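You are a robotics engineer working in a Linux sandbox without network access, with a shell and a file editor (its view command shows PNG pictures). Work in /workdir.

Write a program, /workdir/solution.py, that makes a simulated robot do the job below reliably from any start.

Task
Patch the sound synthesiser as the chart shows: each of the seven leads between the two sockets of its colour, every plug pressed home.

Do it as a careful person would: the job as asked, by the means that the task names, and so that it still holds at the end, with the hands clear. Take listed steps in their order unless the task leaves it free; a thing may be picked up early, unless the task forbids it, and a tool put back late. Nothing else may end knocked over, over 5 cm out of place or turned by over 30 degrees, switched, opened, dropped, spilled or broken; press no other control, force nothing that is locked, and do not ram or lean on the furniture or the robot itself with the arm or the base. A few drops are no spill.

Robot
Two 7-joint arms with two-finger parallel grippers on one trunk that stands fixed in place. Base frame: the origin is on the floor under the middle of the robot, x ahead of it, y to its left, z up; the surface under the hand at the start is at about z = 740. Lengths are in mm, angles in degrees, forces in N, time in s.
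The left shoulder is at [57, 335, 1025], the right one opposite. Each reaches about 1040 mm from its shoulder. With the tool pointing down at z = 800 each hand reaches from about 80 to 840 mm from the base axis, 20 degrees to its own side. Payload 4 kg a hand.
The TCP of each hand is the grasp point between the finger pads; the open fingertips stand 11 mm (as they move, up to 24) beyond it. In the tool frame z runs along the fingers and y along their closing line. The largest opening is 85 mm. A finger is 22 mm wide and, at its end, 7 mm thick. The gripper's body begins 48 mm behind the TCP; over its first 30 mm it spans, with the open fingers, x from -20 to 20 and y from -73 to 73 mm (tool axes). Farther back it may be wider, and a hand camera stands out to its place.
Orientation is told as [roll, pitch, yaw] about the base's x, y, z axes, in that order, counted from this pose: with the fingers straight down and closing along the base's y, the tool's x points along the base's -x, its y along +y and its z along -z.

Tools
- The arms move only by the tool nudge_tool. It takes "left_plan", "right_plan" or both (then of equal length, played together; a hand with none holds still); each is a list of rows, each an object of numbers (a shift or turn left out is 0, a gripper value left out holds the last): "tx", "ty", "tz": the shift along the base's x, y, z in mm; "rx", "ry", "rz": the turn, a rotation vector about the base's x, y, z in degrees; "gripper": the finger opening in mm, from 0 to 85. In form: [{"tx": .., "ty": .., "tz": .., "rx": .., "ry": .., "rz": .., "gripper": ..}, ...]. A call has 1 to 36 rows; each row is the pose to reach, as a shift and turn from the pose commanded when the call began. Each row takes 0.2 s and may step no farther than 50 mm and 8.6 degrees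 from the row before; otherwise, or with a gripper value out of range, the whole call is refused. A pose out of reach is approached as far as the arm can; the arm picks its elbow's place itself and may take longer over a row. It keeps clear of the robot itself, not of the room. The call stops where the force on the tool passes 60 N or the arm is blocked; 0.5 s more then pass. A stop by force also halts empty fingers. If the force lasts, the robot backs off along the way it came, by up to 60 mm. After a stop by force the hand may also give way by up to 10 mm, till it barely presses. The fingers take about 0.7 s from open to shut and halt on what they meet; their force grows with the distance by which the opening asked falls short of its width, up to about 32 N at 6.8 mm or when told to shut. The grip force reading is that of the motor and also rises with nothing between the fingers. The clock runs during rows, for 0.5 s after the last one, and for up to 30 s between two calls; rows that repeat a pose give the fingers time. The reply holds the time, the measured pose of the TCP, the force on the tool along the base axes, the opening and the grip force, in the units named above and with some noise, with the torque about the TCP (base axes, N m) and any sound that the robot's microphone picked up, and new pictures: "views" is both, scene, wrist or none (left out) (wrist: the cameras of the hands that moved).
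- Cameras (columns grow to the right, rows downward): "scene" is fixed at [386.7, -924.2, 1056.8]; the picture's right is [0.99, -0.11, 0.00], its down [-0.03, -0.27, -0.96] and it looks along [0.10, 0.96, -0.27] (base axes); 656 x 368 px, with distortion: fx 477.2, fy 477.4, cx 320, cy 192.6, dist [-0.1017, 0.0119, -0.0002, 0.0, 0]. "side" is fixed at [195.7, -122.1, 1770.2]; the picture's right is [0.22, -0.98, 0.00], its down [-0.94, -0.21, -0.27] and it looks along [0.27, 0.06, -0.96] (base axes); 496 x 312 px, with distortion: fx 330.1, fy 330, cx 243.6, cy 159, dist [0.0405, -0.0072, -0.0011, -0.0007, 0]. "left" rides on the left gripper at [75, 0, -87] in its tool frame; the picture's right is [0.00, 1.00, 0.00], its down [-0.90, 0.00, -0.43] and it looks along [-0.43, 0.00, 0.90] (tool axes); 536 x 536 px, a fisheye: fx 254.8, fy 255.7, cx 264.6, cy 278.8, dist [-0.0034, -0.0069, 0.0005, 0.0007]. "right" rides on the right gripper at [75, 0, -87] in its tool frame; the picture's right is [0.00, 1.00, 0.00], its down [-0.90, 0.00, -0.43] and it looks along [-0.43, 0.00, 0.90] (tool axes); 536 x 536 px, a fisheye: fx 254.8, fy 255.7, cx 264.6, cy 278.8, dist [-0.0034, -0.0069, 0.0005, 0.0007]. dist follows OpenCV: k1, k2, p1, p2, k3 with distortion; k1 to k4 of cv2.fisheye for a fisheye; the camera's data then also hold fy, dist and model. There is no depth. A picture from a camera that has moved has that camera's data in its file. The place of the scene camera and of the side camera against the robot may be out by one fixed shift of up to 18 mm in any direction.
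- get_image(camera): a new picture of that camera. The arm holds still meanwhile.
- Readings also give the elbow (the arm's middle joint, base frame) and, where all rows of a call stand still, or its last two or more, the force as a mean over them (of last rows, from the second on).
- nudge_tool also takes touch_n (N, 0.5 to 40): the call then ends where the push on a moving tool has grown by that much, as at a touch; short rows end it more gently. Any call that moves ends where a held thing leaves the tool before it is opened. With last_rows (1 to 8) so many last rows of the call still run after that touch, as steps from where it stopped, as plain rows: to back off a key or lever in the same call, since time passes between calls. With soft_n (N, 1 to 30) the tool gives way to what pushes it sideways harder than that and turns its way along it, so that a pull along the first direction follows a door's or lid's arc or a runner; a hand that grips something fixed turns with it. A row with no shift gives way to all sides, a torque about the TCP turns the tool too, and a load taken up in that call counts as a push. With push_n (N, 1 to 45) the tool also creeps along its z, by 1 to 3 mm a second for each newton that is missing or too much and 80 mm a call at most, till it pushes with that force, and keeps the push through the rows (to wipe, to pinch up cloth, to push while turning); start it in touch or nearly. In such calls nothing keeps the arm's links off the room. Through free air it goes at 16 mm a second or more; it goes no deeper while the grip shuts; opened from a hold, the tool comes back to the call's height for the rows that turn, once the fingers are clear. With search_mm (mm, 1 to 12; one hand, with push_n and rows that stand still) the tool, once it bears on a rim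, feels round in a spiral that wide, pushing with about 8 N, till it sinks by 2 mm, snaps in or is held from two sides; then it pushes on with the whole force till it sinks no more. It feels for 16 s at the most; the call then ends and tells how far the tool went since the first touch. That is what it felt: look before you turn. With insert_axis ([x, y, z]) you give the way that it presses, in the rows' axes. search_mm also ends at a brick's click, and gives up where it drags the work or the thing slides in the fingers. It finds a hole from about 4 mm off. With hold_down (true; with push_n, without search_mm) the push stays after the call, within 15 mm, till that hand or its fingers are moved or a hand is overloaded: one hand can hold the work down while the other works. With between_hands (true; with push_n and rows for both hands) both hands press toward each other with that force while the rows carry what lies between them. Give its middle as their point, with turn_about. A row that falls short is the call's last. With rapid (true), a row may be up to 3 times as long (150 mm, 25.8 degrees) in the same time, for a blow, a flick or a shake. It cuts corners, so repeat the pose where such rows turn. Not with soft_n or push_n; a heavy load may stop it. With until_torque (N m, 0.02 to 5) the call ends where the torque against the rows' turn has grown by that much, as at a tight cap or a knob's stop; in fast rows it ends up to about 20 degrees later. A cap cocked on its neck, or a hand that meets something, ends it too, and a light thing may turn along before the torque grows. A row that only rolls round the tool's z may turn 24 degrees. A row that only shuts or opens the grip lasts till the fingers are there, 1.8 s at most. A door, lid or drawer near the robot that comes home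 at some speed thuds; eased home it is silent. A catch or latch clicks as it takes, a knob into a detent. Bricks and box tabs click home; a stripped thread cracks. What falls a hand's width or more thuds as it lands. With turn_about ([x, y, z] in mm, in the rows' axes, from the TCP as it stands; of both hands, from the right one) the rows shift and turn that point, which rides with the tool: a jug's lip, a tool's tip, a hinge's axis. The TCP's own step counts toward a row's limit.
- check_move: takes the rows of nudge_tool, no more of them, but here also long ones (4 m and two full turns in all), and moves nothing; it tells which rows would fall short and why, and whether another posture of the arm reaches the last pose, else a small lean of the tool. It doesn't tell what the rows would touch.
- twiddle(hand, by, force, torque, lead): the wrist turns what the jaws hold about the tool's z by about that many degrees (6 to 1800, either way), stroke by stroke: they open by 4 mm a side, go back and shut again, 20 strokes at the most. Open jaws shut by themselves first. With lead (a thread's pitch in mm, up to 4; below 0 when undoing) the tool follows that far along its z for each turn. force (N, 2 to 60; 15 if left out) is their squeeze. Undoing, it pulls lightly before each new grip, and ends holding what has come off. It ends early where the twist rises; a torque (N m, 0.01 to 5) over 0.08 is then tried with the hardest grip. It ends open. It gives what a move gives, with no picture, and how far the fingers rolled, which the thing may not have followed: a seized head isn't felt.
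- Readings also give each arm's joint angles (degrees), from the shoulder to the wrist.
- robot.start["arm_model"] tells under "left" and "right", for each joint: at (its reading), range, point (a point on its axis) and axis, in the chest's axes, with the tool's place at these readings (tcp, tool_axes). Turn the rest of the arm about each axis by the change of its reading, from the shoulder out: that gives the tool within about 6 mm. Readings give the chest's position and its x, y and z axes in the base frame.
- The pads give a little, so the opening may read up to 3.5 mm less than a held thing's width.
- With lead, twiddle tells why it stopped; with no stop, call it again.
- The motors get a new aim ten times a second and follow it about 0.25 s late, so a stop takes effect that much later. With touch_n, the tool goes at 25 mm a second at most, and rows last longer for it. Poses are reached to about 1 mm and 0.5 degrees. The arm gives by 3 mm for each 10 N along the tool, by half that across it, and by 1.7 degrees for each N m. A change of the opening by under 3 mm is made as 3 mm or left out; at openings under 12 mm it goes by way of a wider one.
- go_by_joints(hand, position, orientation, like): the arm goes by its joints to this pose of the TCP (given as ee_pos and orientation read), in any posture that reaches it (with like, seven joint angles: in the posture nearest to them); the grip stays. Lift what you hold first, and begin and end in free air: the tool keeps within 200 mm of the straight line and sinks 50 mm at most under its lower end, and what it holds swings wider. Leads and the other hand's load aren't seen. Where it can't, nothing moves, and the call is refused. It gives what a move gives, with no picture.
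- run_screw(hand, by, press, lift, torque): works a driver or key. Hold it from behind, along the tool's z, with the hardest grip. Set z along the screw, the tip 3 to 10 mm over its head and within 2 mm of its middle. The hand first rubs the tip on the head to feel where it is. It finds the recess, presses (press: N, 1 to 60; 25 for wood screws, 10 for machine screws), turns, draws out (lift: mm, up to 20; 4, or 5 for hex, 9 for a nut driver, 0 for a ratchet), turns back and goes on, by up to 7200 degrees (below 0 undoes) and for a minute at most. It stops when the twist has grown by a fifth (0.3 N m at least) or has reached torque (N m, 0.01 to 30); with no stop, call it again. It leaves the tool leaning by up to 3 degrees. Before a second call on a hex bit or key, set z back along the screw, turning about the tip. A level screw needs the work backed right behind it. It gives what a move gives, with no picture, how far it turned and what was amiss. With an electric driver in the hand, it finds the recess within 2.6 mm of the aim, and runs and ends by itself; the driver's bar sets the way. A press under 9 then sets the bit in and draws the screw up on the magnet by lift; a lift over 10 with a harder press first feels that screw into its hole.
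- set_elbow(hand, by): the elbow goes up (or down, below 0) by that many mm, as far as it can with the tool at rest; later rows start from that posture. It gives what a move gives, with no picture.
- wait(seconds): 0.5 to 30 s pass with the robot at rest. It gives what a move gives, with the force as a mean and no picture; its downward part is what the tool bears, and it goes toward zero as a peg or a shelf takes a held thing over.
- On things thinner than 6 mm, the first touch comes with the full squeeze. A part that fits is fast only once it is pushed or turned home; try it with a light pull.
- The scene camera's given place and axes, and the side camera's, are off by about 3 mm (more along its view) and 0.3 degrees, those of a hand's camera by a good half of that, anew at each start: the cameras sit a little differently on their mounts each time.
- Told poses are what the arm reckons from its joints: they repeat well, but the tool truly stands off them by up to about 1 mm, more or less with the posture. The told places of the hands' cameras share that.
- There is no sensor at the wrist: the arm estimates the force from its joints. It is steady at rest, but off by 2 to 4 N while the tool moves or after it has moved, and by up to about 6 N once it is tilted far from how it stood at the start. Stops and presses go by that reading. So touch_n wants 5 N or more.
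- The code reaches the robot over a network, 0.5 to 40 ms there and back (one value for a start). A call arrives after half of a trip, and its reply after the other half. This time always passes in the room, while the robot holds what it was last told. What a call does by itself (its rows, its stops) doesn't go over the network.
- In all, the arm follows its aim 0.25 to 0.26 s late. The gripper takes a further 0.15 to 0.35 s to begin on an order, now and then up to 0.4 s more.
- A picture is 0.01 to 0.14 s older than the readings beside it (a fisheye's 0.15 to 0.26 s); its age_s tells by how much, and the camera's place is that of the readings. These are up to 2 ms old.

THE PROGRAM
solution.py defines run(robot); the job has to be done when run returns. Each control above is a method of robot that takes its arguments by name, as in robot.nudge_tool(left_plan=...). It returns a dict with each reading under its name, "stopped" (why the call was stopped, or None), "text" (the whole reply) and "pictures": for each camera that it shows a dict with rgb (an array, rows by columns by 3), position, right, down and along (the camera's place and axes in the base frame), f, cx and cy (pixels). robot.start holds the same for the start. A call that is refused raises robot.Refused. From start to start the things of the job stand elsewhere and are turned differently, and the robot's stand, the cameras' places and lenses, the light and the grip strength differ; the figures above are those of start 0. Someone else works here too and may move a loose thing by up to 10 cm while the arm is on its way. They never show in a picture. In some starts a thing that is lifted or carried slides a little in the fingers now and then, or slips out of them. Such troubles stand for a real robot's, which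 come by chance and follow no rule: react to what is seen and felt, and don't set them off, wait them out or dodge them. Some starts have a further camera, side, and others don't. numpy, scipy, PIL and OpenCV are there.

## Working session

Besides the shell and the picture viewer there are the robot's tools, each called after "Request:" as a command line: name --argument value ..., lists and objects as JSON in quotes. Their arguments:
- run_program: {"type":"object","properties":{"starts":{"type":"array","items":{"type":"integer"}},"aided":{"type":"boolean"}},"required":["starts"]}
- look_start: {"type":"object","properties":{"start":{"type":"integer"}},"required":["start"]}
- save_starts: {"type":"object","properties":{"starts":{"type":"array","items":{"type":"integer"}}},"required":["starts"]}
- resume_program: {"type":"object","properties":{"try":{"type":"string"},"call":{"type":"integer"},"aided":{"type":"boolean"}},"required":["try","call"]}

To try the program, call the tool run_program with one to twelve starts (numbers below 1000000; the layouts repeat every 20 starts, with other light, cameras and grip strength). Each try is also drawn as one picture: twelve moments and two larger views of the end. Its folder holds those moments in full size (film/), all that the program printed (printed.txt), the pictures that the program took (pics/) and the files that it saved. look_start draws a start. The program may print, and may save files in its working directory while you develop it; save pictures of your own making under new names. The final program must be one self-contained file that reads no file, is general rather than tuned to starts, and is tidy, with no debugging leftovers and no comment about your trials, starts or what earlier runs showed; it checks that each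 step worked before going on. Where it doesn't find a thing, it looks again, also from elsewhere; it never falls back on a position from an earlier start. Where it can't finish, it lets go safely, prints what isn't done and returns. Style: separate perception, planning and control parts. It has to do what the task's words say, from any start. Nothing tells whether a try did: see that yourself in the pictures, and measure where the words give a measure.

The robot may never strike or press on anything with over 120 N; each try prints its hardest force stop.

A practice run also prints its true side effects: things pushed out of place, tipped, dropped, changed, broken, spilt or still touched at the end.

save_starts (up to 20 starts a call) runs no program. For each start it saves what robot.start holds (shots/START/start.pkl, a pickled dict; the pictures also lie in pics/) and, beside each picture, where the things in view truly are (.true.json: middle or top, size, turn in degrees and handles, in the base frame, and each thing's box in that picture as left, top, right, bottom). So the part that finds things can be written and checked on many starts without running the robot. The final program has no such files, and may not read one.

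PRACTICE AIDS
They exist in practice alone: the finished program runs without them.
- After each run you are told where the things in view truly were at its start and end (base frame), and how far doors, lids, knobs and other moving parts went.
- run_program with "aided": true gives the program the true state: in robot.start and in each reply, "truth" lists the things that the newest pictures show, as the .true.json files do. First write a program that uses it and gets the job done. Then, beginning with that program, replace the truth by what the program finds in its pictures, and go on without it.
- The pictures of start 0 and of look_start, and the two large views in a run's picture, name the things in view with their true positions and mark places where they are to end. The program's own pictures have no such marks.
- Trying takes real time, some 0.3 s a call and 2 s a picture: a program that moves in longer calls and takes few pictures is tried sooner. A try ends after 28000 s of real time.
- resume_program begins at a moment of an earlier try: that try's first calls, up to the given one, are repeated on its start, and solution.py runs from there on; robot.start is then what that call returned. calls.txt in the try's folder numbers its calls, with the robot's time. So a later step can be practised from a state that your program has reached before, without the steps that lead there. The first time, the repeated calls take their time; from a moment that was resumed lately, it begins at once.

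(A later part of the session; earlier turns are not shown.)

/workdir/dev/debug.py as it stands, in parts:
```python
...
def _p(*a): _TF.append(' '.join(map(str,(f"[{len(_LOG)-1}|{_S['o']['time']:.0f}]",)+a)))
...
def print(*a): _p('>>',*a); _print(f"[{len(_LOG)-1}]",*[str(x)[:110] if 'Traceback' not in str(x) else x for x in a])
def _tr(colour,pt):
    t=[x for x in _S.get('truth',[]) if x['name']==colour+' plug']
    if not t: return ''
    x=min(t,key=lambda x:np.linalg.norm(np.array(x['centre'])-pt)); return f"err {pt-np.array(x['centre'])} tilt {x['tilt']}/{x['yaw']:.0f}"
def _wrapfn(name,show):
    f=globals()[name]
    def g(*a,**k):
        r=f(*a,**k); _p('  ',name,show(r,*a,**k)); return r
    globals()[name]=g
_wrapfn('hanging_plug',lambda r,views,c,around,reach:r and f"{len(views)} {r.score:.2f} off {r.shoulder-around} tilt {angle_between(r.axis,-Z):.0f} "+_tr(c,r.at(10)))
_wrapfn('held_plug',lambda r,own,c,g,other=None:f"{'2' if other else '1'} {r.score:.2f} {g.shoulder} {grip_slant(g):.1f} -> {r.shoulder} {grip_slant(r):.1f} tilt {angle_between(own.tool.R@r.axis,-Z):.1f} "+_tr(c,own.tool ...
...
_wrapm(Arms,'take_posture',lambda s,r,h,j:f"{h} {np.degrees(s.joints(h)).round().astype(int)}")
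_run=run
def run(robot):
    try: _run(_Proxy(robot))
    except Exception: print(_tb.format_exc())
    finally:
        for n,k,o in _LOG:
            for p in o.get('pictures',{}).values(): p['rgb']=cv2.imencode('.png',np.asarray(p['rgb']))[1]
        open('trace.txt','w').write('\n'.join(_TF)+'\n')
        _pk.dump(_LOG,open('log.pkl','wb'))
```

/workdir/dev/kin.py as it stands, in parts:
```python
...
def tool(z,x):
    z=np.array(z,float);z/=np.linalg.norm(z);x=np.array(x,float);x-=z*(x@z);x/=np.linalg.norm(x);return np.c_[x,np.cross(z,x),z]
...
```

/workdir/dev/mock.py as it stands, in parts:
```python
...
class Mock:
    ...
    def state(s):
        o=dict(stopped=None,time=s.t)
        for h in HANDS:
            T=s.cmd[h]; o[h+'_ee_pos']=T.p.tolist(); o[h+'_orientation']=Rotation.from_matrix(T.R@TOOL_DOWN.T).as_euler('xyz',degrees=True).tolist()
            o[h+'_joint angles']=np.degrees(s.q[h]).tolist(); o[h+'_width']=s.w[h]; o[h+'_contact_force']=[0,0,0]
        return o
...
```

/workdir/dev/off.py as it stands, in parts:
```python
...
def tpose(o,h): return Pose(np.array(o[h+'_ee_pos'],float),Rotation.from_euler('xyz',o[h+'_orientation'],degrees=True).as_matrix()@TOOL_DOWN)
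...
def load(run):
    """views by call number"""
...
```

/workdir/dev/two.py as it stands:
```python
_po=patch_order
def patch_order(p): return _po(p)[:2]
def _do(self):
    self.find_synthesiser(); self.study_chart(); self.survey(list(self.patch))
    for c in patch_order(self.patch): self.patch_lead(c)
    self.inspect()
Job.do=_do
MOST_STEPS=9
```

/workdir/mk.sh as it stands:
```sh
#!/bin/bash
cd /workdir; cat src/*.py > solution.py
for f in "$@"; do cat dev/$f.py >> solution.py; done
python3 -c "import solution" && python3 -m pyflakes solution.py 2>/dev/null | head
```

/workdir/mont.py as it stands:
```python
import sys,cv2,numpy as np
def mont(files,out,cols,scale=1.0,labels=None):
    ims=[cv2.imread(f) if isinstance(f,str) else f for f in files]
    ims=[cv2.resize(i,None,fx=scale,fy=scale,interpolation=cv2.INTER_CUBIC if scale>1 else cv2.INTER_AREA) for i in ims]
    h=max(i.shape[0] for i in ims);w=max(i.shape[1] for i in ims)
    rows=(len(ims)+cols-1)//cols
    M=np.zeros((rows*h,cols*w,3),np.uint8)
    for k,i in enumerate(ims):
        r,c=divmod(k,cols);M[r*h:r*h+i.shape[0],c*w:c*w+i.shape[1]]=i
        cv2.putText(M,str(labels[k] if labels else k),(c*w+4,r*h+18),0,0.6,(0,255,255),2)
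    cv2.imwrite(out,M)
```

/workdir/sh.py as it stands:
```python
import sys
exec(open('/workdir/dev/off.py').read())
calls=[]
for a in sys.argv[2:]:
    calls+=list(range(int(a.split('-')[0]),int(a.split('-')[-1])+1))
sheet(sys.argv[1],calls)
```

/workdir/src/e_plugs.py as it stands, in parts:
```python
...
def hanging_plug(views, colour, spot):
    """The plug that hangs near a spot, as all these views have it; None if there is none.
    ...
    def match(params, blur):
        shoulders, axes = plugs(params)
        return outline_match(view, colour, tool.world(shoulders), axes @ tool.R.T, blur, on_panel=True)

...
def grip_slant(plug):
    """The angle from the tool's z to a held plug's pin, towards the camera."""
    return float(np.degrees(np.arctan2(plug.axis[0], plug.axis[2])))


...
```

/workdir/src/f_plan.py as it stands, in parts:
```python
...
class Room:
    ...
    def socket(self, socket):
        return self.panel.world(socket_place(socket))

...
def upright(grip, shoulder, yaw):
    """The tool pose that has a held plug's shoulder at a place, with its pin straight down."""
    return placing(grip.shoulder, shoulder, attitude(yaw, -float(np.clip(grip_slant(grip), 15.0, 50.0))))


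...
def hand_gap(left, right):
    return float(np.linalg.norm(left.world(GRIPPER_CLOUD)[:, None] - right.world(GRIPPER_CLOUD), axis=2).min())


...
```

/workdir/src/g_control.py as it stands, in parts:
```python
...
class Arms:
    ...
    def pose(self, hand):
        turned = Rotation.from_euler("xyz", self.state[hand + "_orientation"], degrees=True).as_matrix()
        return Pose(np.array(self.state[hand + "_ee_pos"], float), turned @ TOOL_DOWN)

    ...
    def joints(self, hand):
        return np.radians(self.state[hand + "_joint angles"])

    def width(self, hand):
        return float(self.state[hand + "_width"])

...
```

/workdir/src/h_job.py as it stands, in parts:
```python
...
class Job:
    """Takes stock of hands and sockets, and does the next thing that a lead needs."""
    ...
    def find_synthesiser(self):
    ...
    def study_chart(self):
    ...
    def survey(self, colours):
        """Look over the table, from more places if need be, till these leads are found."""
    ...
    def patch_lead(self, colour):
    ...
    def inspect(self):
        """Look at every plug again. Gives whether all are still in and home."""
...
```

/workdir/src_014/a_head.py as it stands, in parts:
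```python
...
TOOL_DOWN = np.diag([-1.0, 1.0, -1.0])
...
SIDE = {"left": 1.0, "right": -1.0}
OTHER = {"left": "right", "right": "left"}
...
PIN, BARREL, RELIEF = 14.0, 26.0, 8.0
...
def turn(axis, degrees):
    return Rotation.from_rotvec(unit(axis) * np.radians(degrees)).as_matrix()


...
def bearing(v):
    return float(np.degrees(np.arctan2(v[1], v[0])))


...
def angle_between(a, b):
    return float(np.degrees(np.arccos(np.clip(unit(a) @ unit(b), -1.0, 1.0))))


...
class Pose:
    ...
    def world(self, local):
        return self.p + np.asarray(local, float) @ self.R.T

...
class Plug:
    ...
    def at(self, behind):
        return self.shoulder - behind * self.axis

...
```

View /workdir/v/a.png

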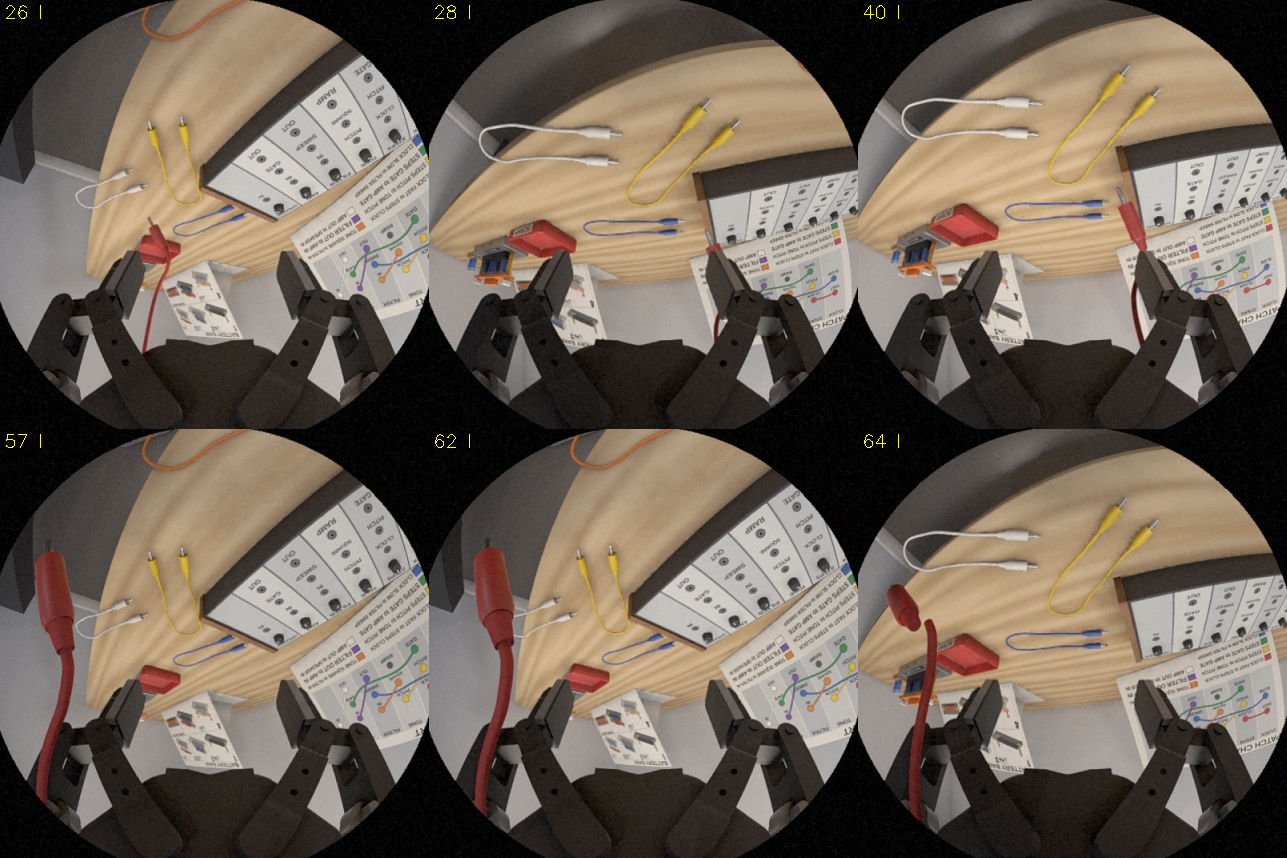

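```bash
cd /workdir && python3 - <<'EOF'
s=open('dev/debug.py').read()
a=s.index("_wrapfn('hanging_plug'"); b=s.index("_run=run")
s=s[:a]+'''_wrapfn('hanging_plug',lambda r,views,c,spot:r and f"{len(views)} {r.score:.2f} off {r.middle-spot} tilt {angle_between(r.axis,-Z):.0f} "+_tr(c,r.at(10)))
_wrapfn('swing',lambda r,*a:f"{r:.1f}")
_wrapfn('held_plug',lambda r,own,c,g:f"{r.score:.2f} {g.shoulder} {grip_slant(g):.1f} -> {r.shoulder} {grip_slant(r):.1f} "+_tr(c,own.tool.world(r.at(10))))
_wrapfn('standing_plug',lambda r,v,c,p,s:f"{c} {s} h {r[0]} m {r[1]:.2f}")
_wrapfn('moved_along_sight',lambda r,g,c,t,d:f"landed {d:.1f} {r.shoulder-g.shoulder} "+_tr(_S['job'].colour,t.world(g.at(10))))
def _wrapm(cls,name,show=None):
    f=getattr(cls,name)
    def g(s,*a,**k):
        if cls is Job: _S['job']=s
        if not show: _p(name,s.colour,*[x for x in a if isinstance(x,(str,tuple))])
        r=f(s,*a,**k)
        if show: _p('  ',name,show(s,r,*a,**k))
        return r
    setattr(cls,name,g)
_wrapfn('air_grasp',lambda r,reach,plug,holder:f"gap {hand_gap(r,holder):.0f} rpy {Rotation.from_matrix(r.R@TOOL_DOWN.T).as_euler('xyz',degrees=True).round()}")
for _n in 'survey pick_up hand_over put_down plug_in unplug inspect face_socket'.split(): _wrapm(Job,_n)
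_wrapm(Job,'close_on',lambda s,r,h,p:f"{h} w {s.arms.width(h)} f {s.arms.state[h+'_grasp_force']} {s.grips[h].shoulder} {grip_slant(s.grips[h]):.0f} at {p.middle}")
def _aim(s,r,h,so): _S['mouth']=r; return f"{r-s.room.socket(so)}"
_wrapm(Job,'aim',_aim)
def _ent(s,r,h,so,yaw):
    t=s.arms.pose(h); _S['level']=upright(s.grips[h],_S['mouth']+PIN*Z,yaw); d=(t.p-_S['level'].p)@turn(Z,yaw); return f"{r} fwd/left/z {d} F {s.arms.state[h+'_contact_force']} "+_tr(s.colour,t.world(s.grips[h].at(10)))
_wrapm(Job,'enter',_ent)
_wrapm(Arms,'press',lambda s,r,h,f,search=None:f"{f} {r[0].p-_S.get('level',r[0]).p} {r[1]}")
_wrapm(Arms,'take_posture',lambda s,r,h,j:f"{h} {np.degrees(s.joints(h)).round().astype(int)}")
_ns=Job.next_step
def _next(s):
    if sum('>>' in x for x in _TF)>=_S.get('most',14) or _S['o']['time']>1000: raise RuntimeError('dev abort')
    _ns(s)
Job.next_step=_next
'''+s[b:]
s=s.replace("except Exception: print(_tb.format_exc())","except RuntimeError as e: print(str(e))\n    except Exception: print(_tb.format_exc())")
open('dev/debug.py','w').write(s)
open('dev/two.py','w').write('''def patch_order(p): return ['yellow','white']
def _do(self):
    self.find_synthesiser(); self.study_chart(); self.survey(list(self.patch))
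    for c in patch_order(self.patch): self.patch_lead(c)
    self.inspect()
Job.do=_do
_S['most']=6
''')
EOF
./mk.sh debug two
```

```text
(no output)
```

Request:
run_program --starts '[0,5,7,12]' --aided true

```text
start 0: the program ran to its end; ended at 242 s after 165 calls; force stops 0; side effects: none; picture: runs/015_start0/film.png
truly, at the start (base frame, mm): red patch lead middle [713.0, 309.0, 742.0]; red plug middle [663.0, 217.0, 746.0], turned 163.0 degrees; red plug middle [703.0, 205.0, 746.0], turned -17.0 degrees; yellow patch lead middle [485.0, -284.0, 742.0]; yellow plug middle [406.0, -216.0, 746.0], turned -142.0 degrees; yellow plug middle [439.0, -191.0, 746.0], turned -142.0 degrees; green patch lead middle [504.0, 291.0, 742.0]; green plug middle [437.0, 211.0, 746.0], turned -28.0 degrees; green plug middle [474.0, 191.0, 746.0], turned -29.0 degrees; blue patch lead middle [586.0, -404.0, 742.0]; blue plug middle [597.0, -300.0, 746.0], turned -18.0 degrees; blue plug middle [637.0, -313.0, 746.0], turned -18.0 degrees; orange patch lead middle [368.0, -31.0, 742.0]; orange plug middle [386.0, 72.0, 746.0], turned -22.0 degrees; orange plug middle [425.0, 56.0, 746.0], turned -22.0 degrees; purple patch lead middle [587.0, 324.0, 742.0]
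truly, at the end (base frame, mm): red patch lead middle [713.0, 309.0, 742.0]; red plug middle [663.0, 217.0, 746.0], turned 163.0 degrees; red plug middle [703.0, 205.0, 746.0], turned -17.0 degrees; yellow patch lead middle [617.0, -16.0, 812.0]; yellow plug middle [588.0, -52.0, 795.0], turned 161.0 degrees; yellow plug middle [554.0, 2.0, 795.0], turned -111.0 degrees; green patch lead middle [504.0, 291.0, 742.0]; green plug middle [437.0, 211.0, 746.0], turned -28.0 degrees; green plug middle [474.0, 191.0, 746.0], turned -29.0 degrees; blue patch lead middle [586.0, -404.0, 742.0]; blue plug middle [597.0, -300.0, 746.0], turned -18.0 degrees; blue plug middle [637.0, -313.0, 746.0], turned -18.0 degrees; orange patch lead middle [368.0, -31.0, 742.0]; orange plug middle [386.0, 72.0, 746.0], turned -22.0 degrees; orange plug middle [425.0, 56.0, 746.0], turned -22.0 degrees; purple patch lead middle [587.0, 324.0, 742.0]
[108] white lead: the plug has shifted in the fingers
[165] Not patched: red, orange, blue, purple, green

start 5: the program ran to its end; ended at 263 s after 173 calls; force stops 0; side effects: none; picture: runs/015_start5/film.png
truly, at the start (base frame, mm): red patch lead middle [480.0, 235.0, 743.0]; red plug middle [532.0, 140.0, 746.0], turned 73.0 degrees; red plug middle [563.0, 175.0, 746.0], turned 132.0 degrees; yellow patch lead middle [417.0, -344.0, 742.0]; yellow plug middle [355.0, -261.0, 746.0], turned -155.0 degrees; yellow plug middle [393.0, -243.0, 746.0], turned -155.0 degrees; green patch lead middle [312.0, 262.0, 742.0]; green plug middle [278.0, 164.0, 746.0], turned -7.0 degrees; green plug middle [320.0, 158.0, 746.0], turned -7.0 degrees; blue patch lead middle [589.0, -440.0, 742.0]; blue plug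 middle [557.0, -341.0, 746.0], turned 6.0 degrees; blue plug middle [599.0, -336.0, 746.0], turned 6.0 degrees; orange patch lead middle [379.0, -184.0, 742.0]; orange plug middle [354.0, -108.0, 746.0], turned -141.0 degrees; orange plug middle [386.0, -82.0, 746.0], turned 40.0 degrees; purple patch lead middle [495.0, 222.0, 744.0]
truly, at the end (base frame, mm): red patch lead middle [480.0, 235.0, 743.0]; red plug middle [532.0, 140.0, 746.0], turned 72.0 degrees; red plug middle [563.0, 175.0, 746.0], turned 132.0 degrees; yellow patch lead middle [510.0, -152.0, 811.0]; yellow plug middle [488.0, -195.0, 795.0], turned -178.0 degrees; yellow plug middle [449.0, -145.0, 795.0], turned -111.0 degrees; green patch lead middle [312.0, 262.0, 742.0]; green plug middle [278.0, 164.0, 746.0], turned -7.0 degrees; green plug middle [320.0, 158.0, 746.0], turned -7.0 degrees; blue patch lead middle [596.0, -502.0, 742.0]; blue plug middle [544.0, -415.0, 746.0], turned 18.0 degrees; blue plug middle [583.0, -397.0, 746.0], turned -165.0 degrees; orange patch lead middle [332.0, -202.0, 742.0]; orange plug middle [352.0, -116.0, 746.0], turned 9.0 degrees; orange plug middle [371.0, -125.0, 746.0], turned -156.0 degrees; purple patch lead middle [495.0, 222.0, 744.0]
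[103] white lead: a plug isn't in its socket
[104] white lead: stopped in row 13 (right hand): the held thing left the tool; the commanded pose is now the measur
[107] white lead: no plug of the lead lies within reach
[153] white lead: no plug was found hanging from the lead
[163] white lead: the fingers came down on something
[173] white lead: the fingers came down on something
[173] dev abort

start 7: the program ran to its end; ended at 152 s after 92 calls; force stops 0; side effects: yellow patch a is still touched; yellow patch lead is still touched; picture: runs/015_start7/film.png
truly, at the start (base frame, mm): red patch lead middle [632.0, 403.0, 742.0]; red plug middle [579.0, 314.0, 746.0], turned 161.0 degrees; red plug middle [619.0, 300.0, 746.0], turned -19.0 degrees; yellow patch lead middle [402.0, -215.0, 743.0]; yellow plug middle [371.0, -115.0, 746.0], turned -178.0 degrees; yellow plug middle [413.0, -114.0, 746.0], turned 1.0 degrees; green patch lead middle [357.0, 371.0, 743.0]; green plug middle [363.0, 270.0, 746.0], turned 167.0 degrees; green plug middle [404.0, 274.0, 746.0], turned -163.0 degrees; blue patch lead middle [556.0, -329.0, 742.0]; blue plug middle [556.0, -225.0, 746.0], turned -12.0 degrees; blue plug middle [597.0, -233.0, 746.0], turned -12.0 degrees; orange patch lead middle [370.0, -39.0, 742.0]; orange plug middle [331.0, 60.0, 746.0], turned -178.0 degrees; orange plug middle [372.0, 62.0, 746.0], turned 3.0 degrees; purple patch lead middle [363.0, 286.0, 742.0]
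truly, at the end (base frame, mm): red patch lead middle [632.0, 403.0, 742.0]; red plug middle [579.0, 314.0, 746.0], turned 161.0 degrees; red plug middle [619.0, 300.0, 746.0], turned -19.0 degrees; yellow patch lead middle [428.0, 202.0, 1046.0]; yellow plug middle [412.0, 244.0, 1139.0], turned -150.0 degrees; yellow plug middle [441.0, 219.0, 870.0], turned 159.0 degrees; green patch lead middle [357.0, 371.0, 743.0]; green plug middle [363.0, 270.0, 746.0], turned 167.0 degrees; green plug middle [404.0, 274.0, 746.0], turned -163.0 degrees; blue patch lead middle [556.0, -329.0, 742.0]; blue plug middle [556.0, -225.0, 746.0], turned -12.0 degrees; blue plug middle [597.0, -233.0, 746.0], turned -12.0 degrees; orange patch lead middle [370.0, -39.0, 742.0]; orange plug middle [331.0, 60.0, 746.0], turned -178.0 degrees; orange plug middle [372.0, 62.0, 746.0], turned 3.0 degrees; purple patch lead middle [363.0, 286.0, 742.0]
[42] yellow lead: the right fingers shut to 0.0 mm, not on a plug
[52] yellow lead: the right fingers shut to 0.0 mm, not on a plug
[62] yellow lead: the right fingers shut to 0.0 mm, not on a plug
[72] yellow lead: the right fingers shut to 0.0 mm, not on a plug
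[82] yellow lead: the right fingers shut to 0.0 mm, not on a plug
[92] yellow lead: the right fingers shut to 0.0 mm, not on a plug
[92] dev abort

start 12: the program ran to its end; ended at 319 s after 218 calls; force stops 0; side effects: white patch b is still touched; white patch lead is still touched; picture: runs/015_start12/film.png
truly, at the start (base frame, mm): red patch lead middle [462.0, 359.0, 742.0]; red plug middle [477.0, 256.0, 746.0], turned -160.0 degrees; red plug middle [516.0, 270.0, 746.0], turned 20.0 degrees; yellow patch lead middle [440.0, -350.0, 744.0]; yellow plug middle [389.0, -260.0, 746.0], turned 15.0 degrees; yellow plug middle [428.0, -245.0, 746.0], turned 8.0 degrees; green patch lead middle [252.0, 341.0, 743.0]; green plug middle [233.0, 238.0, 746.0], turned 49.0 degrees; green plug middle [275.0, 239.0, 746.0], turned 1.0 degrees; blue patch lead middle [472.0, -325.0, 742.0]; blue plug middle [486.0, -220.0, 746.0], turned 159.0 degrees; blue plug middle [525.0, -237.0, 746.0], turned -18.0 degrees; orange patch lead middle [216.0, -137.0, 742.0]; orange plug middle [256.0, -40.0, 746.0], turned -35.0 degrees; orange plug middle [291.0, -64.0, 746.0], turned -35.0 degrees; purple patch lead middle [213.0, 247.0, 742.0]
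truly, at the end (base frame, mm): red patch lead middle [462.0, 359.0, 742.0]; red plug middle [477.0, 256.0, 746.0], turned -160.0 degrees; red plug middle [516.0, 270.0, 746.0], turned 20.0 degrees; yellow patch lead middle [404.0, 40.0, 862.0]; yellow plug middle [425.0, 86.0, 795.0], turned -135.0 degrees; yellow plug middle [465.0, 37.0, 795.0], turned 146.0 degrees; green patch lead middle [252.0, 341.0, 743.0]; green plug middle [233.0, 238.0, 746.0], turned 49.0 degrees; green plug middle [275.0, 239.0, 746.0], turned 1.0 degrees; blue patch lead middle [471.0, -325.0, 742.0]; blue plug middle [486.0, -220.0, 746.0], turned 159.0 degrees; blue plug middle [525.0, -237.0, 746.0], turned -18.0 degrees; orange patch lead middle [216.0, -137.0, 742.0]; orange plug middle [256.0, -40.0, 746.0], turned -35.0 degrees; orange plug middle [291.0, -64.0, 746.0], turned -35.0 degrees; purple patch lead middle [213.0, 247.0, 742.0]
[44] yellow lead: the right fingers shut to 0.0 mm, not on a plug
[97] yellow lead: a plug isn't in its socket
[171] white lead: the right fingers shut to 0.0 mm, not on a plug
[181] white lead: the right fingers shut to 0.0 mm, not on a plug
[191] white lead: the right fingers shut to 0.0 mm, not on a plug
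[218] white lead: the plug has shifted in the fingers
[218] dev abort
```

```bash
cd /workdir; cut -c1-150 runs/015_start7/trace.txt | head -42; echo; cut -c1-150 runs/015_start0/trace.txt | grep -v "swing\|hanging_plug 1"
```

```text
[2|19]    take_posture left [-53  48 -89  90  48  90 144]
[4|23]    take_posture right [-10  37 -77  76  36  94 119]
[6|26] survey None
[9|30] pick_up yellow
[16|42]    close_on right w 11.2 f 41.9 [13.9  0.  19.1] 90 at [ 413.1 -118.7  745.5]
[17|45] hand_over yellow right
[21|53]    hanging_plug 1 1.02 off [13.3 -3.1 -2.7] tilt 4 err [ 1.9 -6.4 -2.7] tilt 5/-131
[21|53]    swing 2.1
[25|56]    hanging_plug 1 1.03 off [11.8  0.2 -0.9] tilt 5 err [ 0.4 -3.1 -0.8] tilt 5/-131
[25|56]    swing 0.1
[27|58]    hanging_plug 2 1.01 off [11.2  1.4 -0.3] tilt 6 err [-0.1 -1.9 -0.3] tilt 5/-131
[27|58]    air_grasp gap 132 rpy [ -5. -40. -27.]
[29|62]    close_on left w 10.8 f 41.8 [ 9.5 -0.  32.5] 35 at [ 451.8 -127.6  874.7]
[29|62] hand_over yellow left
[36|77]    hanging_plug 1 0.97 off [-8.  -1.3 -5. ] tilt 13 err [ 4.2 10.2 -6.9] tilt 14/156
[36|77]    swing 0.0
[38|79]    hanging_plug 2 0.92 off [-11.5 -10.8   1.1] tilt 13 err [ 0.4  0.1 -0.8] tilt 14/156
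[38|79]    air_grasp gap 57 rpy [  7. -24.  27.]
[42|86] >> yellow lead: the right fingers shut to 0.0 mm, not on a plug
[42|86] hand_over yellow left
[46|90]    hanging_plug 1 0.97 off [-6.6  6.3 -8.8] tilt 13 err [ 4.5  9.8 -5.8] tilt 14/157
[46|90]    swing 0.0
[48|93]    hanging_plug 2 0.95 off [-9.6 -1.7 -3.9] tilt 13 err [ 1.3  1.2 -0.8] tilt 14/157
[48|93]    air_grasp gap 46 rpy [  7. -23.  27.]
[52|99] >> yellow lead: the right fingers shut to 0.0 mm, not on a plug
[52|99] hand_over yellow left
[56|104]    hanging_plug 1 0.95 off [-7.1  4.8 -8.1] tilt 15 err [ 3.2  6.5 -4. ] tilt 14/157
[56|104]    swing 0.0
[58|106]    hanging_plug 2 0.93 off [-9.1 -0.7 -4.4] tilt 12 err [ 0.9  0.3 -0.3] tilt 14/157
[58|106]    air_grasp gap 55 rpy [  7. -25.  27.]
[62|113] >> yellow lead: the right fingers shut to 0.0 mm, not on a plug
[62|113] hand_over yellow left
[66|118]    hanging_plug 1 0.94 off [-8.6  4.3 -7.8] tilt 14 err [ 2.5  4.8 -3.7] tilt 14/158
[66|118]    swing 0.0
[68|120]    hanging_plug 2 0.93 off [-10.1  -0.4  -4.6] tilt 13 err [ 0.8 -0.5 -0.5] tilt 14/158
[68|120]    air_grasp gap 48 rpy [  7. -24.  27.]
[72|126] >> yellow lead: the right fingers shut to 0.0 mm, not on a plug
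[72|126] hand_over yellow left
[76|132]    hanging_plug 1 0.94 off [-8.6  2.8 -7.1] tilt 14 err [ 2.6  3.4 -3. ] tilt 14/158
[76|132]    swing 0.0
[78|134]    hanging_plug 2 0.92 off [-9.8 -0.3 -4.9] tilt 12 err [ 2.2  0.7 -0.9] tilt 14/158
[78|134]    air_grasp gap 52 rpy [  7. -24.  27.]

[2|5] survey None
[5|8] pick_up yellow
[12|19]    close_on right w 11.2 f 31.9 [14.2 -0.  19.3] 90 at [ 407.6 -219.4  745.5]
[13|22] hand_over yellow right
[15|25]    take_posture right [-33  18 -73  74  18 100  91]
[25|38]    hanging_plug 2 1.03 off [4.  7.3 2.1] tilt 2 err [0.3 0.3 0.1] tilt 3/-122
[25|38]    air_grasp gap 113 rpy [ -3. -35. -29.]
[27|42]    close_on left w 11.2 f 31.8 [ 9.3  0.  32.8] 35 at [ 474.3 -231.6  877.1]
[27|42] hand_over yellow left
[36|57]    hanging_plug 2 1.02 off [ -5.3 -23.3  -7. ] tilt 19 err [ 0.1 -0.2 -0.8] tilt 18/174
[36|57]    air_grasp gap 62 rpy [  9. -19.  27.]
[38|62]    close_on right w 11.2 f 32.1 [ 9.4  0.  32.4] 36 at [465.1  77.8 868. ]
[38|62] plug_in yellow left (1, 1)
[40|66]    held_plug 0.76 [ 9.3  0.  32.8] 34.5 -> [ 9.  -0.5 32.4] 34.3 err [-0.1 -0.6  1.2] tilt 1/-111
[40|66]    aim [1.1 1.6 0.9]
[44|70]    enter True fwd/left/z [-0.3  0.  -7.2] F [-0.4, 1.7, 5.1] err [-0.4 -0.3  0.9] tilt 1/-111
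[45|73]   ! snap 
[46|74]    press 22.0 [  0.2  -0.4 -13.9] True
[49|76]    standing_plug yellow (1, 1) h 1.0 m 0.81
[49|76] plug_in yellow right (2, 0)
[51|79]    held_plug 0.85 [ 9.4  0.  32.4] 35.6 -> [ 9.6  0.2 32.6] 35.8 err [ 0.  -0.1 -0.7] tilt 1/160
[51|79]    aim [0.6 1.  0.8]
[55|84]    enter True fwd/left/z [-0.2  0.6 -8.2] F [-2.4, -1.2, 7.1] err [ 0.1  0.  -0.3] tilt 1/160
[56|87]   ! snap 
[57|87]    press 22.0 [ -0.1   0.5 -14.9] True
[60|90]    standing_plug yellow (2, 0) h 1.0 m 0.88
[60|90] pick_up white
[67|101]    close_on right w 10.8 f 31.9 [14.   0.  18.5] 90 at [ 419.8 -342.6  745.5]
[68|104] hand_over white right
[79|119]    hanging_plug 2 0.85 off [ 9.7 -5.8 -0.5] tilt 4 
[79|119]    air_grasp gap 105 rpy [ -4. -35. -28.]
[81|123]    close_on left w 10.8 f 31.4 [ 9.5 -0.  32.3] 35 at [ 480.1 -244.7  874.5]
[81|123] hand_over white left
[90|138]    hanging_plug 2 0.72 off [-15.2 -11.1   0.8] tilt 13 
[90|138]    air_grasp gap 84 rpy [ 11. -27.  25.]
[92|143]    close_on right w 10.8 f 32.2 [ 8.7 -0.  32.1] 35 at [455.1  90.  875.8]
[92|143] plug_in white left (4, 2)
[94|146]    held_plug 0.90 [ 9.5 -0.  32.3] 35.2 -> [ 9.3 -0.4 32. ] 35.5 
[94|146]    aim [1.3 2.3 0.5]
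[96|150]    enter True fwd/left/z [-0.7 -0.8 -7.7] F [-2.9, 3.0, 5.0] 
[97|152]   ! snap 
[98|153]    press 22.0 [ -0.3  -0.6 -14.3] True
[101|156]    standing_plug white (4, 2) h 0.0 m 0.74
[101|156] plug_in white right (5, 0)
[103|159]    held_plug 0.94 [ 8.7 -0.  32.1] 35.1 -> [ 7.9 -0.4 30.9] 35.1 
[103|159]    aim [0.2 1.3 0.1]
[106|162]    moved_along_sight landed -4.5 [-4.  -0.   8.4] 
[108|163]    held_plug 0.81 [ 3.9 -0.4 39.3] 35.1 -> [ 3.8 -0.6 39.2] 35.1 
[108|163] >> white lead: the plug has shifted in the fingers
[108|163] unplug white left (4, 2)
[108|163] face_socket white left (4, 2)
[110|167]    standing_plug white (4, 2) h -1.0 m 0.55
[113|172]    close_on left w 11.6 f 31.7 [ 9.9  0.  33.4] 35 at [ 520.4 -159.7  796.1]
[114|173]   ! pop 
[115|174] hand_over white left
[128|193]    hanging_plug 2 0.83 off [-28.5  -8.9   3.3] tilt 14 
[128|193]    air_grasp gap 83 rpy [-16. -30.  38.]
[130|196]    close_on right w 11.2 f 31.8 [ 9.8  0.  32.1] 35 at [436.3  82.3 878.3]
[130|196] plug_in white left (4, 2)
[132|198]    take_posture right [ 26  47 -60 104  84  69  91]
[134|202]    held_plug 0.87 [ 9.9  0.  33.4] 34.8 -> [ 8.6  0.  31.8] 34.3 
[134|202]    aim [0.2 0.2 0.3]
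[137|207]    enter True fwd/left/z [-0.1 -0.7 -7.3] F [-0.2, 1.2, -2.4] 
[138|209]   ! snap 
[139|210]    press 22.0 [  0.   -0.9 -14.6] True
[142|213]    standing_plug white (4, 2) h 0.0 m 0.75
[142|213] plug_in white right (5, 0)
[144|216]    held_plug 0.94 [ 9.8  0.  32.1] 35.2 -> [ 9.9 -0.2 32.2] 34.9 
[144|216]    aim [-0.4 -0.6  0.1]
[148|221]    enter True fwd/left/z [-0.4  0.1 -7.7] F [-3.6, -1.8, 5.8] 
[150|224]    press 22.0 [ 0.1  0.1 -9. ] False
[153|227]    standing_plug white (5, 0) h 4.5 m 0.84
[156|231]    close_on right w 11.2 f 31.7 [ 9.9  0.  32.7] 35 at [ 588.1 -214.   801.6]
[157|233]   ! snap 
[158|234]    press 23.0 [ -0.1   0.2 -14.6] True
[161|236]    standing_plug white (5, 0) h -0.5 m 0.74
[161|236] inspect white
[164|239]    standing_plug yellow (1, 1) h 0.0 m 0.81
[164|239]    standing_plug yellow (1, 1) h 1.0 m 0.81
[164|239]    standing_plug yellow (2, 0) h -0.5 m 0.82
[164|239]    standing_plug yellow (2, 0) h 1.0 m 0.84
[164|239]    standing_plug white (4, 2) h -0.5 m 0.71
[164|239]    standing_plug white (4, 2) h -0.5 m 0.77
[164|239]    standing_plug white (5, 0) h -0.5 m 0.85
[164|239]    standing_plug white (5, 0) h -0.5 m 0.77
[164|239] put_down white
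[165|242] >> Not patched: red, orange, blue, purple, green
```

```bash
cd /workdir && cat > /tmp/c.py <<'EOF'
exec(open('/workdir/dev/off.py').read())
np.set_printoptions(precision=0)
log,view=load(sys.argv[1]); col=sys.argv[4]
for i in range(int(sys.argv[2]),int(sys.argv[3])+1):
    n,k,o=log[i]
    t=[(x['centre'],x['tilt']) for x in o.get('truth',[]) if x['name']==col+' plug']
    if 'left_ee_pos' in o:
        print(i,n[:5],{a[0]:len(b) for a,b in k.items() if 'plan' in a},'L',np.array(o['left_ee_pos']),np.array(o['left_orientation']),o['left_width'],'R',np.array(o['right_ee_pos']),np.array(o['right_orientation']),o['right_width'],t)
    else: print(i,n,t)
EOF
cp /tmp/c.py dev/calls.py; python3 dev/calls.py 015_start7 36 43 yellow;  python3 sh.py 015_start7 36 38 46 48 56 58
```

```text
36 get_image [([412.0, 244.0, 1138.0], 21), ([428.0, 200.0, 874.0], 14)]
37 nudge {'r': 6} L [ 411.  246. 1162.] [  0. -15. -50.] 10.8 R [357. 176. 934.] [  0. -35.  24.] 85.3 [([412.0, 245.0, 1138.0], 21), ([428.0, 200.0, 874.0], 14)]
38 get_image [([412.0, 245.0, 1138.0], 21), ([428.0, 200.0, 874.0], 14)]
39 nudge {'r': 7} L [ 411.  246. 1162.] [  0. -15. -50.] 10.8 R [424. 194. 897.] [  7. -24.  27.] 44.4 [([412.0, 245.0, 1138.0], 21), ([436.0, 210.0, 870.0], 18)]
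40 nudge {'r': 1} L [ 411.  246. 1162.] [  0. -15. -50.] 10.8 R [424. 194. 897.] [  7. -24.  27.] 0.0 [([412.0, 245.0, 1138.0], 21), ([443.0, 215.0, 870.0], 15)]
41 nudge {'r': 1} L [ 411.  246. 1162.] [  0. -15. -50.] 10.8 R [424. 194. 897.] [  7. -24.  27.] 44.0 [([412.0, 245.0, 1138.0], 21), ([444.0, 216.0, 870.0], 14)]
42 nudge {'r': 2} L [ 411.  246. 1162.] [  0. -15. -50.] 10.8 R [403. 173. 961.] [  7. -24.  27.] 44.0 [([412.0, 245.0, 1138.0], 21), ([438.0, 212.0, 870.0], 12)]
43 nudge {'l': 17, 'r': 17} L [ 411.  246. 1162.] [  0. -15. -50.] 10.8 R [414. 104. 944.] [  1. -35.  58.] 85.3 [([412.0, 245.0, 1138.0], 21), ([429.0, 208.0, 869.0], 14)]
```

View /workdir/v/a.png

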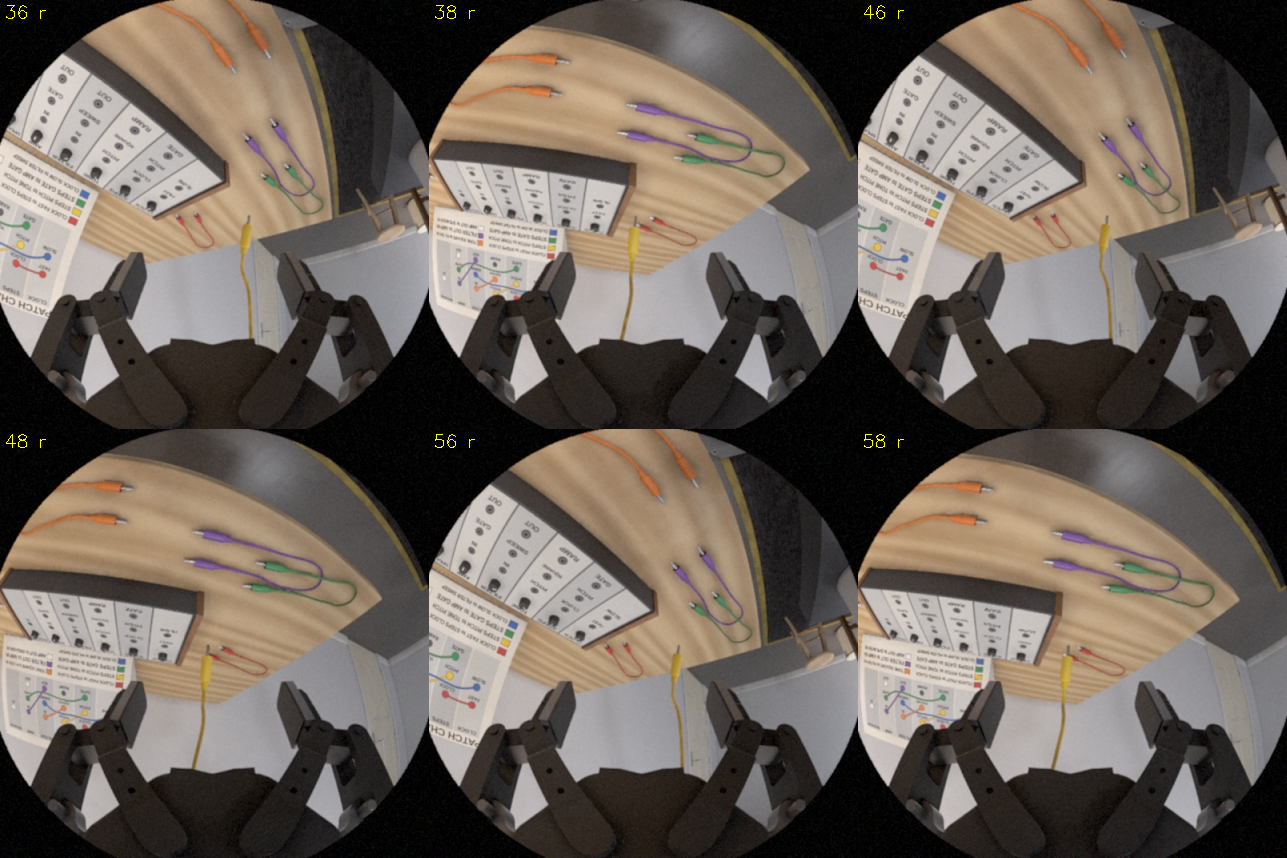

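```bash
cd /workdir && cat > dev/lean.py <<'EOF'
exec(open('/workdir/dev/off.py').read())
import re
np.set_printoptions(precision=0)
for run in sys.argv[1:]:
    log,view=load(run)
    lines=open(f'/workdir/runs/{run}/trace.txt').read().split('\n')
    prev=None
    for k,l in enumerate(lines):
        m=re.match(r'\[(\d+)\|\d+\] hand_over (\w+) (\w+)',l)
        if m: c=m[2]; rec=OTHER[m[3]]; i0=int(m[1]); continue
        m=re.match(r'\[(\d+)\|\d+\] +hanging_plug 2',l)
        if not m: continue
        i=int(m[1]); vs=[view(j) for j in (i-2,i)]
        rel=[j for j in range(i0+1,i) if log[j][1].get(rec+'_plan')==[{'gripper':85.0}]]
        ho=log[i-1][2]; spot=tpose(ho,rec).world((0,0,85)); spot[2]=875
        p=hanging_plug(vs,c,spot)
        if not p: continue
        s=-SIDE[rec]
        nxt=[x for x in lines[k+1:k+4] if 'close_on' in x or '>>' in x]
        r=np.array(log[rel[0]][2][rec+'_orientation'])*[s,1,s] if rel else None
        if rel or '-a' in sys.argv: print(run[-7:],i,c[:3],rec[0],'release',r,f'tilt {angle_between(p.axis,-Z):.0f} az {s*bearing(p.axis)%360:.0f}',lines[k+1].split('rpy')[-1],'FAIL' if nxt and '>>' in nxt[0] else '')
EOF
python3 dev/lean.py 015_start0 015_start5 015_start7 015_start12; cut -c1-150 runs/015_start5/trace.txt | grep -v "swing\|hanging_plug 1" | sed -n '/pick_up white/,$p' | head -60
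```

```text
_start0 36 yel r release [  0. -58.  45.] tilt 19 az 184  [  9. -19.  27.] 
_start0 90 whi r release [ -0. -58.  45.] tilt 13 az 159  [ 11. -27.  25.] 
_start0 128 whi r release [  0. -35.  45.] tilt 14 az 285  [-16. -30.  38.] 
_start5 40 yel r release [  0. -48.  45.] tilt 16 az 180  [  9. -21.  27.] 
_start5 91 whi r release [ -0. -48.  45.] tilt 9 az 162  [  8. -29.  26.] 
_start7 38 yel r release [  1. -58.  44.] tilt 13 az 183  [  7. -24.  27.] FAIL
start12 40 yel r release [  0. -58.  45.] tilt 14 az 165  [ 10. -25.  25.] FAIL
start12 167 whi r release [  0. -58.  45.] tilt 17 az 180  [ 10. -24.  26.] FAIL
[61|109] pick_up white
[68|120]    close_on right w 11.2 f 34.5 [14.4 -0.  20.1] 91 at [ 326.8 -348.   745.5]
[69|124] hand_over white right
[80|138]    hanging_plug 2 0.81 off [ 9.1 -4.3 -0.4] tilt 4 
[80|138]    air_grasp gap 110 rpy [ -5. -35. -27.]
[82|142]    close_on left w 11.2 f 34.8 [ 9.1 -0.  32.4] 35 at [ 417.7 -279.2  874.6]
[82|142] hand_over white left
[91|158]    hanging_plug 2 0.78 off [-14.4  -8.   -1.4] tilt 9 
[91|158]    air_grasp gap 85 rpy [  8. -29.  26.]
[93|162]    close_on right w 11.2 f 34.6 [ 8.8  0.  32.5] 35 at [394.2  57.1 873.6]
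[93|162] plug_in white left (4, 2)
[95|166]    held_plug 0.71 [ 9.1 -0.  32.4] 34.7 -> [ 8.1 -0.3 31.1] 34.5 
[95|166]    aim [ 0.2  1.9 -1.2]
[98|170]    enter True fwd/left/z [-0.9 -0.7 -7. ] F [-1.8, 4.3, 8.0] 
[99|172]   ! snap 
[100|173]    press 22.0 [ -0.6  -0.8 -13.1] True
[103|176]    standing_plug white (4, 2) h -1.0 m 0.51
[103|176] >> white lead: a plug isn't in its socket
[103|176] hand_over white right
[104|179]   ! thud stopped in row 13 (right hand): the held thing left the tool; the commanded pose is now the measured one
[104|179] >> white lead: stopped in row 13 (right hand): the held thing left the tool; the commanded pose is now the measured one
[104|179] pick_up white
[104|179] survey white
[107|182] >> white lead: no plug of the lead lies within reach
[107|182] pick_up white
[107|182] survey white
[117|191]    close_on right w 11.2 f 34.9 [14.7 -0.  19.7] 90 at [ 360.3 -379.7  745.5]
[118|194]   ! pop 
[118|194] hand_over white right
[128|207]    hanging_plug None
[138|218]    hanging_plug None
[148|228]    hanging_plug None
[148|228] put_down white
[150|232]    take_posture left [ 59  49 -55  76  73  86  68]
[153|241] >> white lead: no plug was found hanging from the lead
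[153|241] pick_up white
[153|241] survey white
[163|251] >> white lead: the fingers came down on something
[163|251] pick_up white
[163|251] survey white
[173|263] >> white lead: the fingers came down on something
[173|263] >> dev abort
```

```bash
cd /workdir && python3 - <<'EOF'
exec(open('/workdir/dev/off.py').read())
log,view=load('015_start0')
for i in range(102,108):
    n,k,o=log[i]
    if 'left_ee_pos' in o: print(i,o['right_ee_pos'],o['right_contact_force'],o['right_moment'],o['stopped'],len(k['right_plan']),o['right_joint angles'])
EOF
cut -c1-150 runs/015_start12/trace.txt | grep -v "swing\|hanging_plug 1" | sed -n '/^.5[0-9]/,/^.15[0-9]/p' | head -60;  cut -c1-150 runs/015_start12/trace.txt | tail -22
```

```text
102 [581.2, -207.5, 836.1] [-3.4, -2.2, 1.1] [0.2, -0.53, 0.1] None 15 [-32.1, 58.6, -69.7, 121.2, 112.2, 47.6, 93.6]
104 [582.6, -206.9, 833.2] [-2.3, -0.2, 1.0] [-0.17, -0.38, -0.05] None 1 [-31.5, 59.0, -69.4, 121.1, 112.7, 48.1, 92.7]
105 [581.6, -206.1, 832.9] [0.7, -1.5, 2.5] [-0.12, -0.36, 0.04] None 1 [-30.8, 59.0, -69.1, 121.7, 114.1, 49.3, 91.1]
106 [581.0, -206.1, 832.6] [-1.9, -2.3, 2.5] [-0.15, -0.25, 0.08] stopped in row 5 (right hand): the force on the tool changed by as much as was asked; the commanded pose now lies on the row's line, as far along as the tool got 9 [-30.9, 58.9, -69.0, 121.8, 114.2, 48.9, 91.0]
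107 [580.5, -205.8, 839.1] [-0.9, -2.6, -2.4] [0.14, -0.27, 0.13] None 2 [-31.2, 57.7, -69.4, 121.2, 111.6, 48.0, 92.7]
[50|76]    hanging_plug 2 0.99 off [-14.6   0.9  -3.5] tilt 13 err [-0.2  1.6 -1.4] tilt 14/167
[50|76]    air_grasp gap 78 rpy [ 12. -27.  25.]
[52|80]    close_on right w 10.9 f 42.4 [10.2  0.  32.9] 35 at [385.4 177.4 871.5]
[52|80] plug_in yellow left (1, 1)
[54|84]    held_plug 0.80 [ 9.2 -0.  32.7] 35.4 -> [ 9.  -0.3 32.4] 35.1 err [0.4 0.3 0.2] tilt 2/-134
[54|84]    aim [ 0.6 -0.3 -0.5]
[58|89]    enter True fwd/left/z [-1.   0.2 -7.3] F [-0.5, 0.3, 4.1] err [-0.3 -0.1 -0.9] tilt 4/-134
[60|92]    press 22.0 [-1.2  0.  -8.8] False
[63|94]    standing_plug yellow (1, 1) h 5.0 m 0.86
[66|98]    close_on left w 11.2 f 42.5 [ 9.5  0.  32.8] 35 at [424.1  86.9 802.9]
[67|100]   ! snap 
[68|101]    press 23.0 [ -0.4  -0.3 -13.7] True
[71|104]    standing_plug yellow (1, 1) h 0.5 m 0.87
[71|104] plug_in yellow right (2, 0)
[73|106]    held_plug 0.73 [10.2  0.  32.9] 34.9 -> [ 8.2  0.5 30.2] 34.4 err [-9.5 -1.3  1.7] tilt 4/164
[73|106]    aim [ 0.4  0.1 -0.1]
[76|110]    moved_along_sight landed -1.5 [-1.2  0.   2.7] err [-9.1 -1.4  1.4] tilt 8/164
[78|111]    held_plug 0.78 [ 7.   0.5 32.9] 34.4 -> [ 5.4  0.8 30.7] 34.1 err [-7.   0.4  3.3] tilt 9/164
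[78|111]    aim [0.6 0.7 0.1]
[80|113]    moved_along_sight landed -2.5 [-2.1  0.1  4.4] err [-7.   0.6  2.4] tilt 13/164
[82|114]    held_plug 0.82 [ 3.4  0.9 35.1] 34.1 -> [ 2.8  0.6 34.4] 33.6 err [-2.6  1.5  1.4] tilt 13/164
[82|114]    aim [ 0.5  0.8 -0.1]
[86|118]    moved_along_sight landed -0.5 [-0.4  0.   0.8] err [-1.8  0.9  1.2] tilt 16/164
[88|119]    held_plug 0.78 [ 2.4  0.6 35.2] 33.6 -> [ 2.3  0.9 35.1] 33.6 err [-1.3  1.2  0.6] tilt 16/163
[88|119]    aim [0.2 0.9 0.3]
[92|139]   ! None stopped in row 3 (right hand): the held thing left the tool; the commanded pose is now the measured one
[92|139]    press 18.0 [ 28.9 -53.3 -16. ] False
[92|139]    enter True fwd/left/z [ -4.    5.6 -15.5] F [-0.4, 0.9, 0.8] err [-9.6  2.7  0.9] tilt 73/-98
[94|142]    press 22.0 [ -5.6   4.3 -16. ] False
[97|145]    standing_plug yellow (2, 0) h 0.5 m 0.50
[97|145] >> yellow lead: a plug isn't in its socket
[97|145] unplug yellow left (1, 1)
[97|145] face_socket yellow left (1, 1)
[99|148]    standing_plug yellow (1, 1) h 0.5 m 0.89
[102|152]    close_on left w 10.9 f 42.6 [ 9.9  0.  32.1] 35 at [424.1  86.9 798.4]
[103|154]   ! pop 
[104|157] hand_over yellow left
[114|170]    hanging_plug 2 1.01 off [-23.8  -6.9  -6.3] tilt 17 err [ 0.4  3.  -1.2] tilt 16/157
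[114|170]    air_grasp gap 95 rpy [ 17. -26.  23.]
[116|173]    close_on right w 11.2 f 42.5 [ 9.7  0.  32.9] 35 at [376.2 169.6 868.7]
[116|173] plug_in yellow left (1, 1)
[118|176]    take_posture right [ 19  46 -63 106  81  42  83]
[120|179]    held_plug 0.77 [ 9.9  0.  32.1] 34.9 -> [ 9.7 -0.5 32.2] 34.2 err [-1.1 -0.1  0.1] tilt 0/-136
[120|179]    aim [ 0.2 -0.5 -0.4]
[122|183]    enter True fwd/left/z [-0.4 -0.2 -7.5] F [0.0, 0.4, 3.4] err [-0.9 -0.7  0. ] tilt 0/-136
[123|185]   ! snap 
[124|186]    press 22.0 [ -0.6  -0.1 -13. ] True
[127|188]    standing_plug yellow (1, 1) h 0.5 m 0.87
[127|188] plug_in yellow right (2, 0)
[129|191]    held_plug 0.85 [ 9.7  0.  32.9] 35.1 -> [ 9.4 -0.1 32.5] 35.1 err [ 1.5  1.2 -1.2] tilt 1/145
[129|191]    aim [ 0.5  0.  -0.2]
[131|194]    enter True fwd/left/z [ 1.1 -0.  -8.4] F [1.5, -0.2, 6.9] err [ 1.   0.8 -0.6] tilt 0/145
[132|197]   ! snap 
[133|198]    press 22.0 [  1.    0.7 -14.8] True
[136|200]    standing_plug yellow (2, 0) h 0.5 m 0.92
[136|200] pick_up white
[143|211]    close_on right w 11.2 f 42.5 [14.4 -0.  20. ] 90 at [ 317.9 -245.7  745.5]
[144|214] hand_over white right
[146|216]    take_posture right [ -76   16 -114   88   14   98   72]
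[156|230]    hanging_plug 2 0.79 off [ 9.7 -3.1 -1.7] tilt 8 
[187|274]    air_grasp gap 64 rpy [ 11. -24.  25.]
[191|281] >> white lead: the right fingers shut to 0.0 mm, not on a plug
[191|281] hand_over white left
[195|286]    hanging_plug 1 0.72 off [-9.3 -5.5 -2.4] tilt 14 
[195|286]    swing 0.1
[197|288]    hanging_plug 2 0.80 off [-8.  -1.1 -5.4] tilt 13 
[197|288]    air_grasp gap 65 rpy [ 10. -25.  26.]
[199|292]    close_on right w 10.9 f 42.6 [ 9.4 -0.  32.4] 35 at [392.  175.4 869.6]
[199|292] plug_in white left (4, 2)
[201|297]    held_plug 0.95 [ 9.2 -0.  32.3] 35.2 -> [ 8.7 -0.1 31.8] 35.2 
[201|297]    aim [ 0.2 -0.5 -0.2]
[203|300]    enter True fwd/left/z [ 1.6  0.1 -7.2] F [0.6, 2.3, 9.4] 
[205|303]    press 22.0 [ 0.9 -0.3 -9.8] False
[208|306]    standing_plug white (4, 2) h -0.5 m 0.73
[211|310]    close_on left w 11.2 f 42.8 [10.7 -0.  32.3] 35 at [409.6 -78.  797.4]
[212|312]   ! snap 
[213|313]    press 23.0 [  0.2  -0.  -17.5] True
[216|315]    standing_plug white (4, 2) h -0.5 m 0.68
[216|315] plug_in white right (5, 0)
[218|319]    held_plug 0.89 [ 9.4 -0.  32.4] 35.0 -> [ 6.4  0.3 28.3] 34.5 
[218|319] >> white lead: the plug has shifted in the fingers
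[218|319] >> dev abort
```

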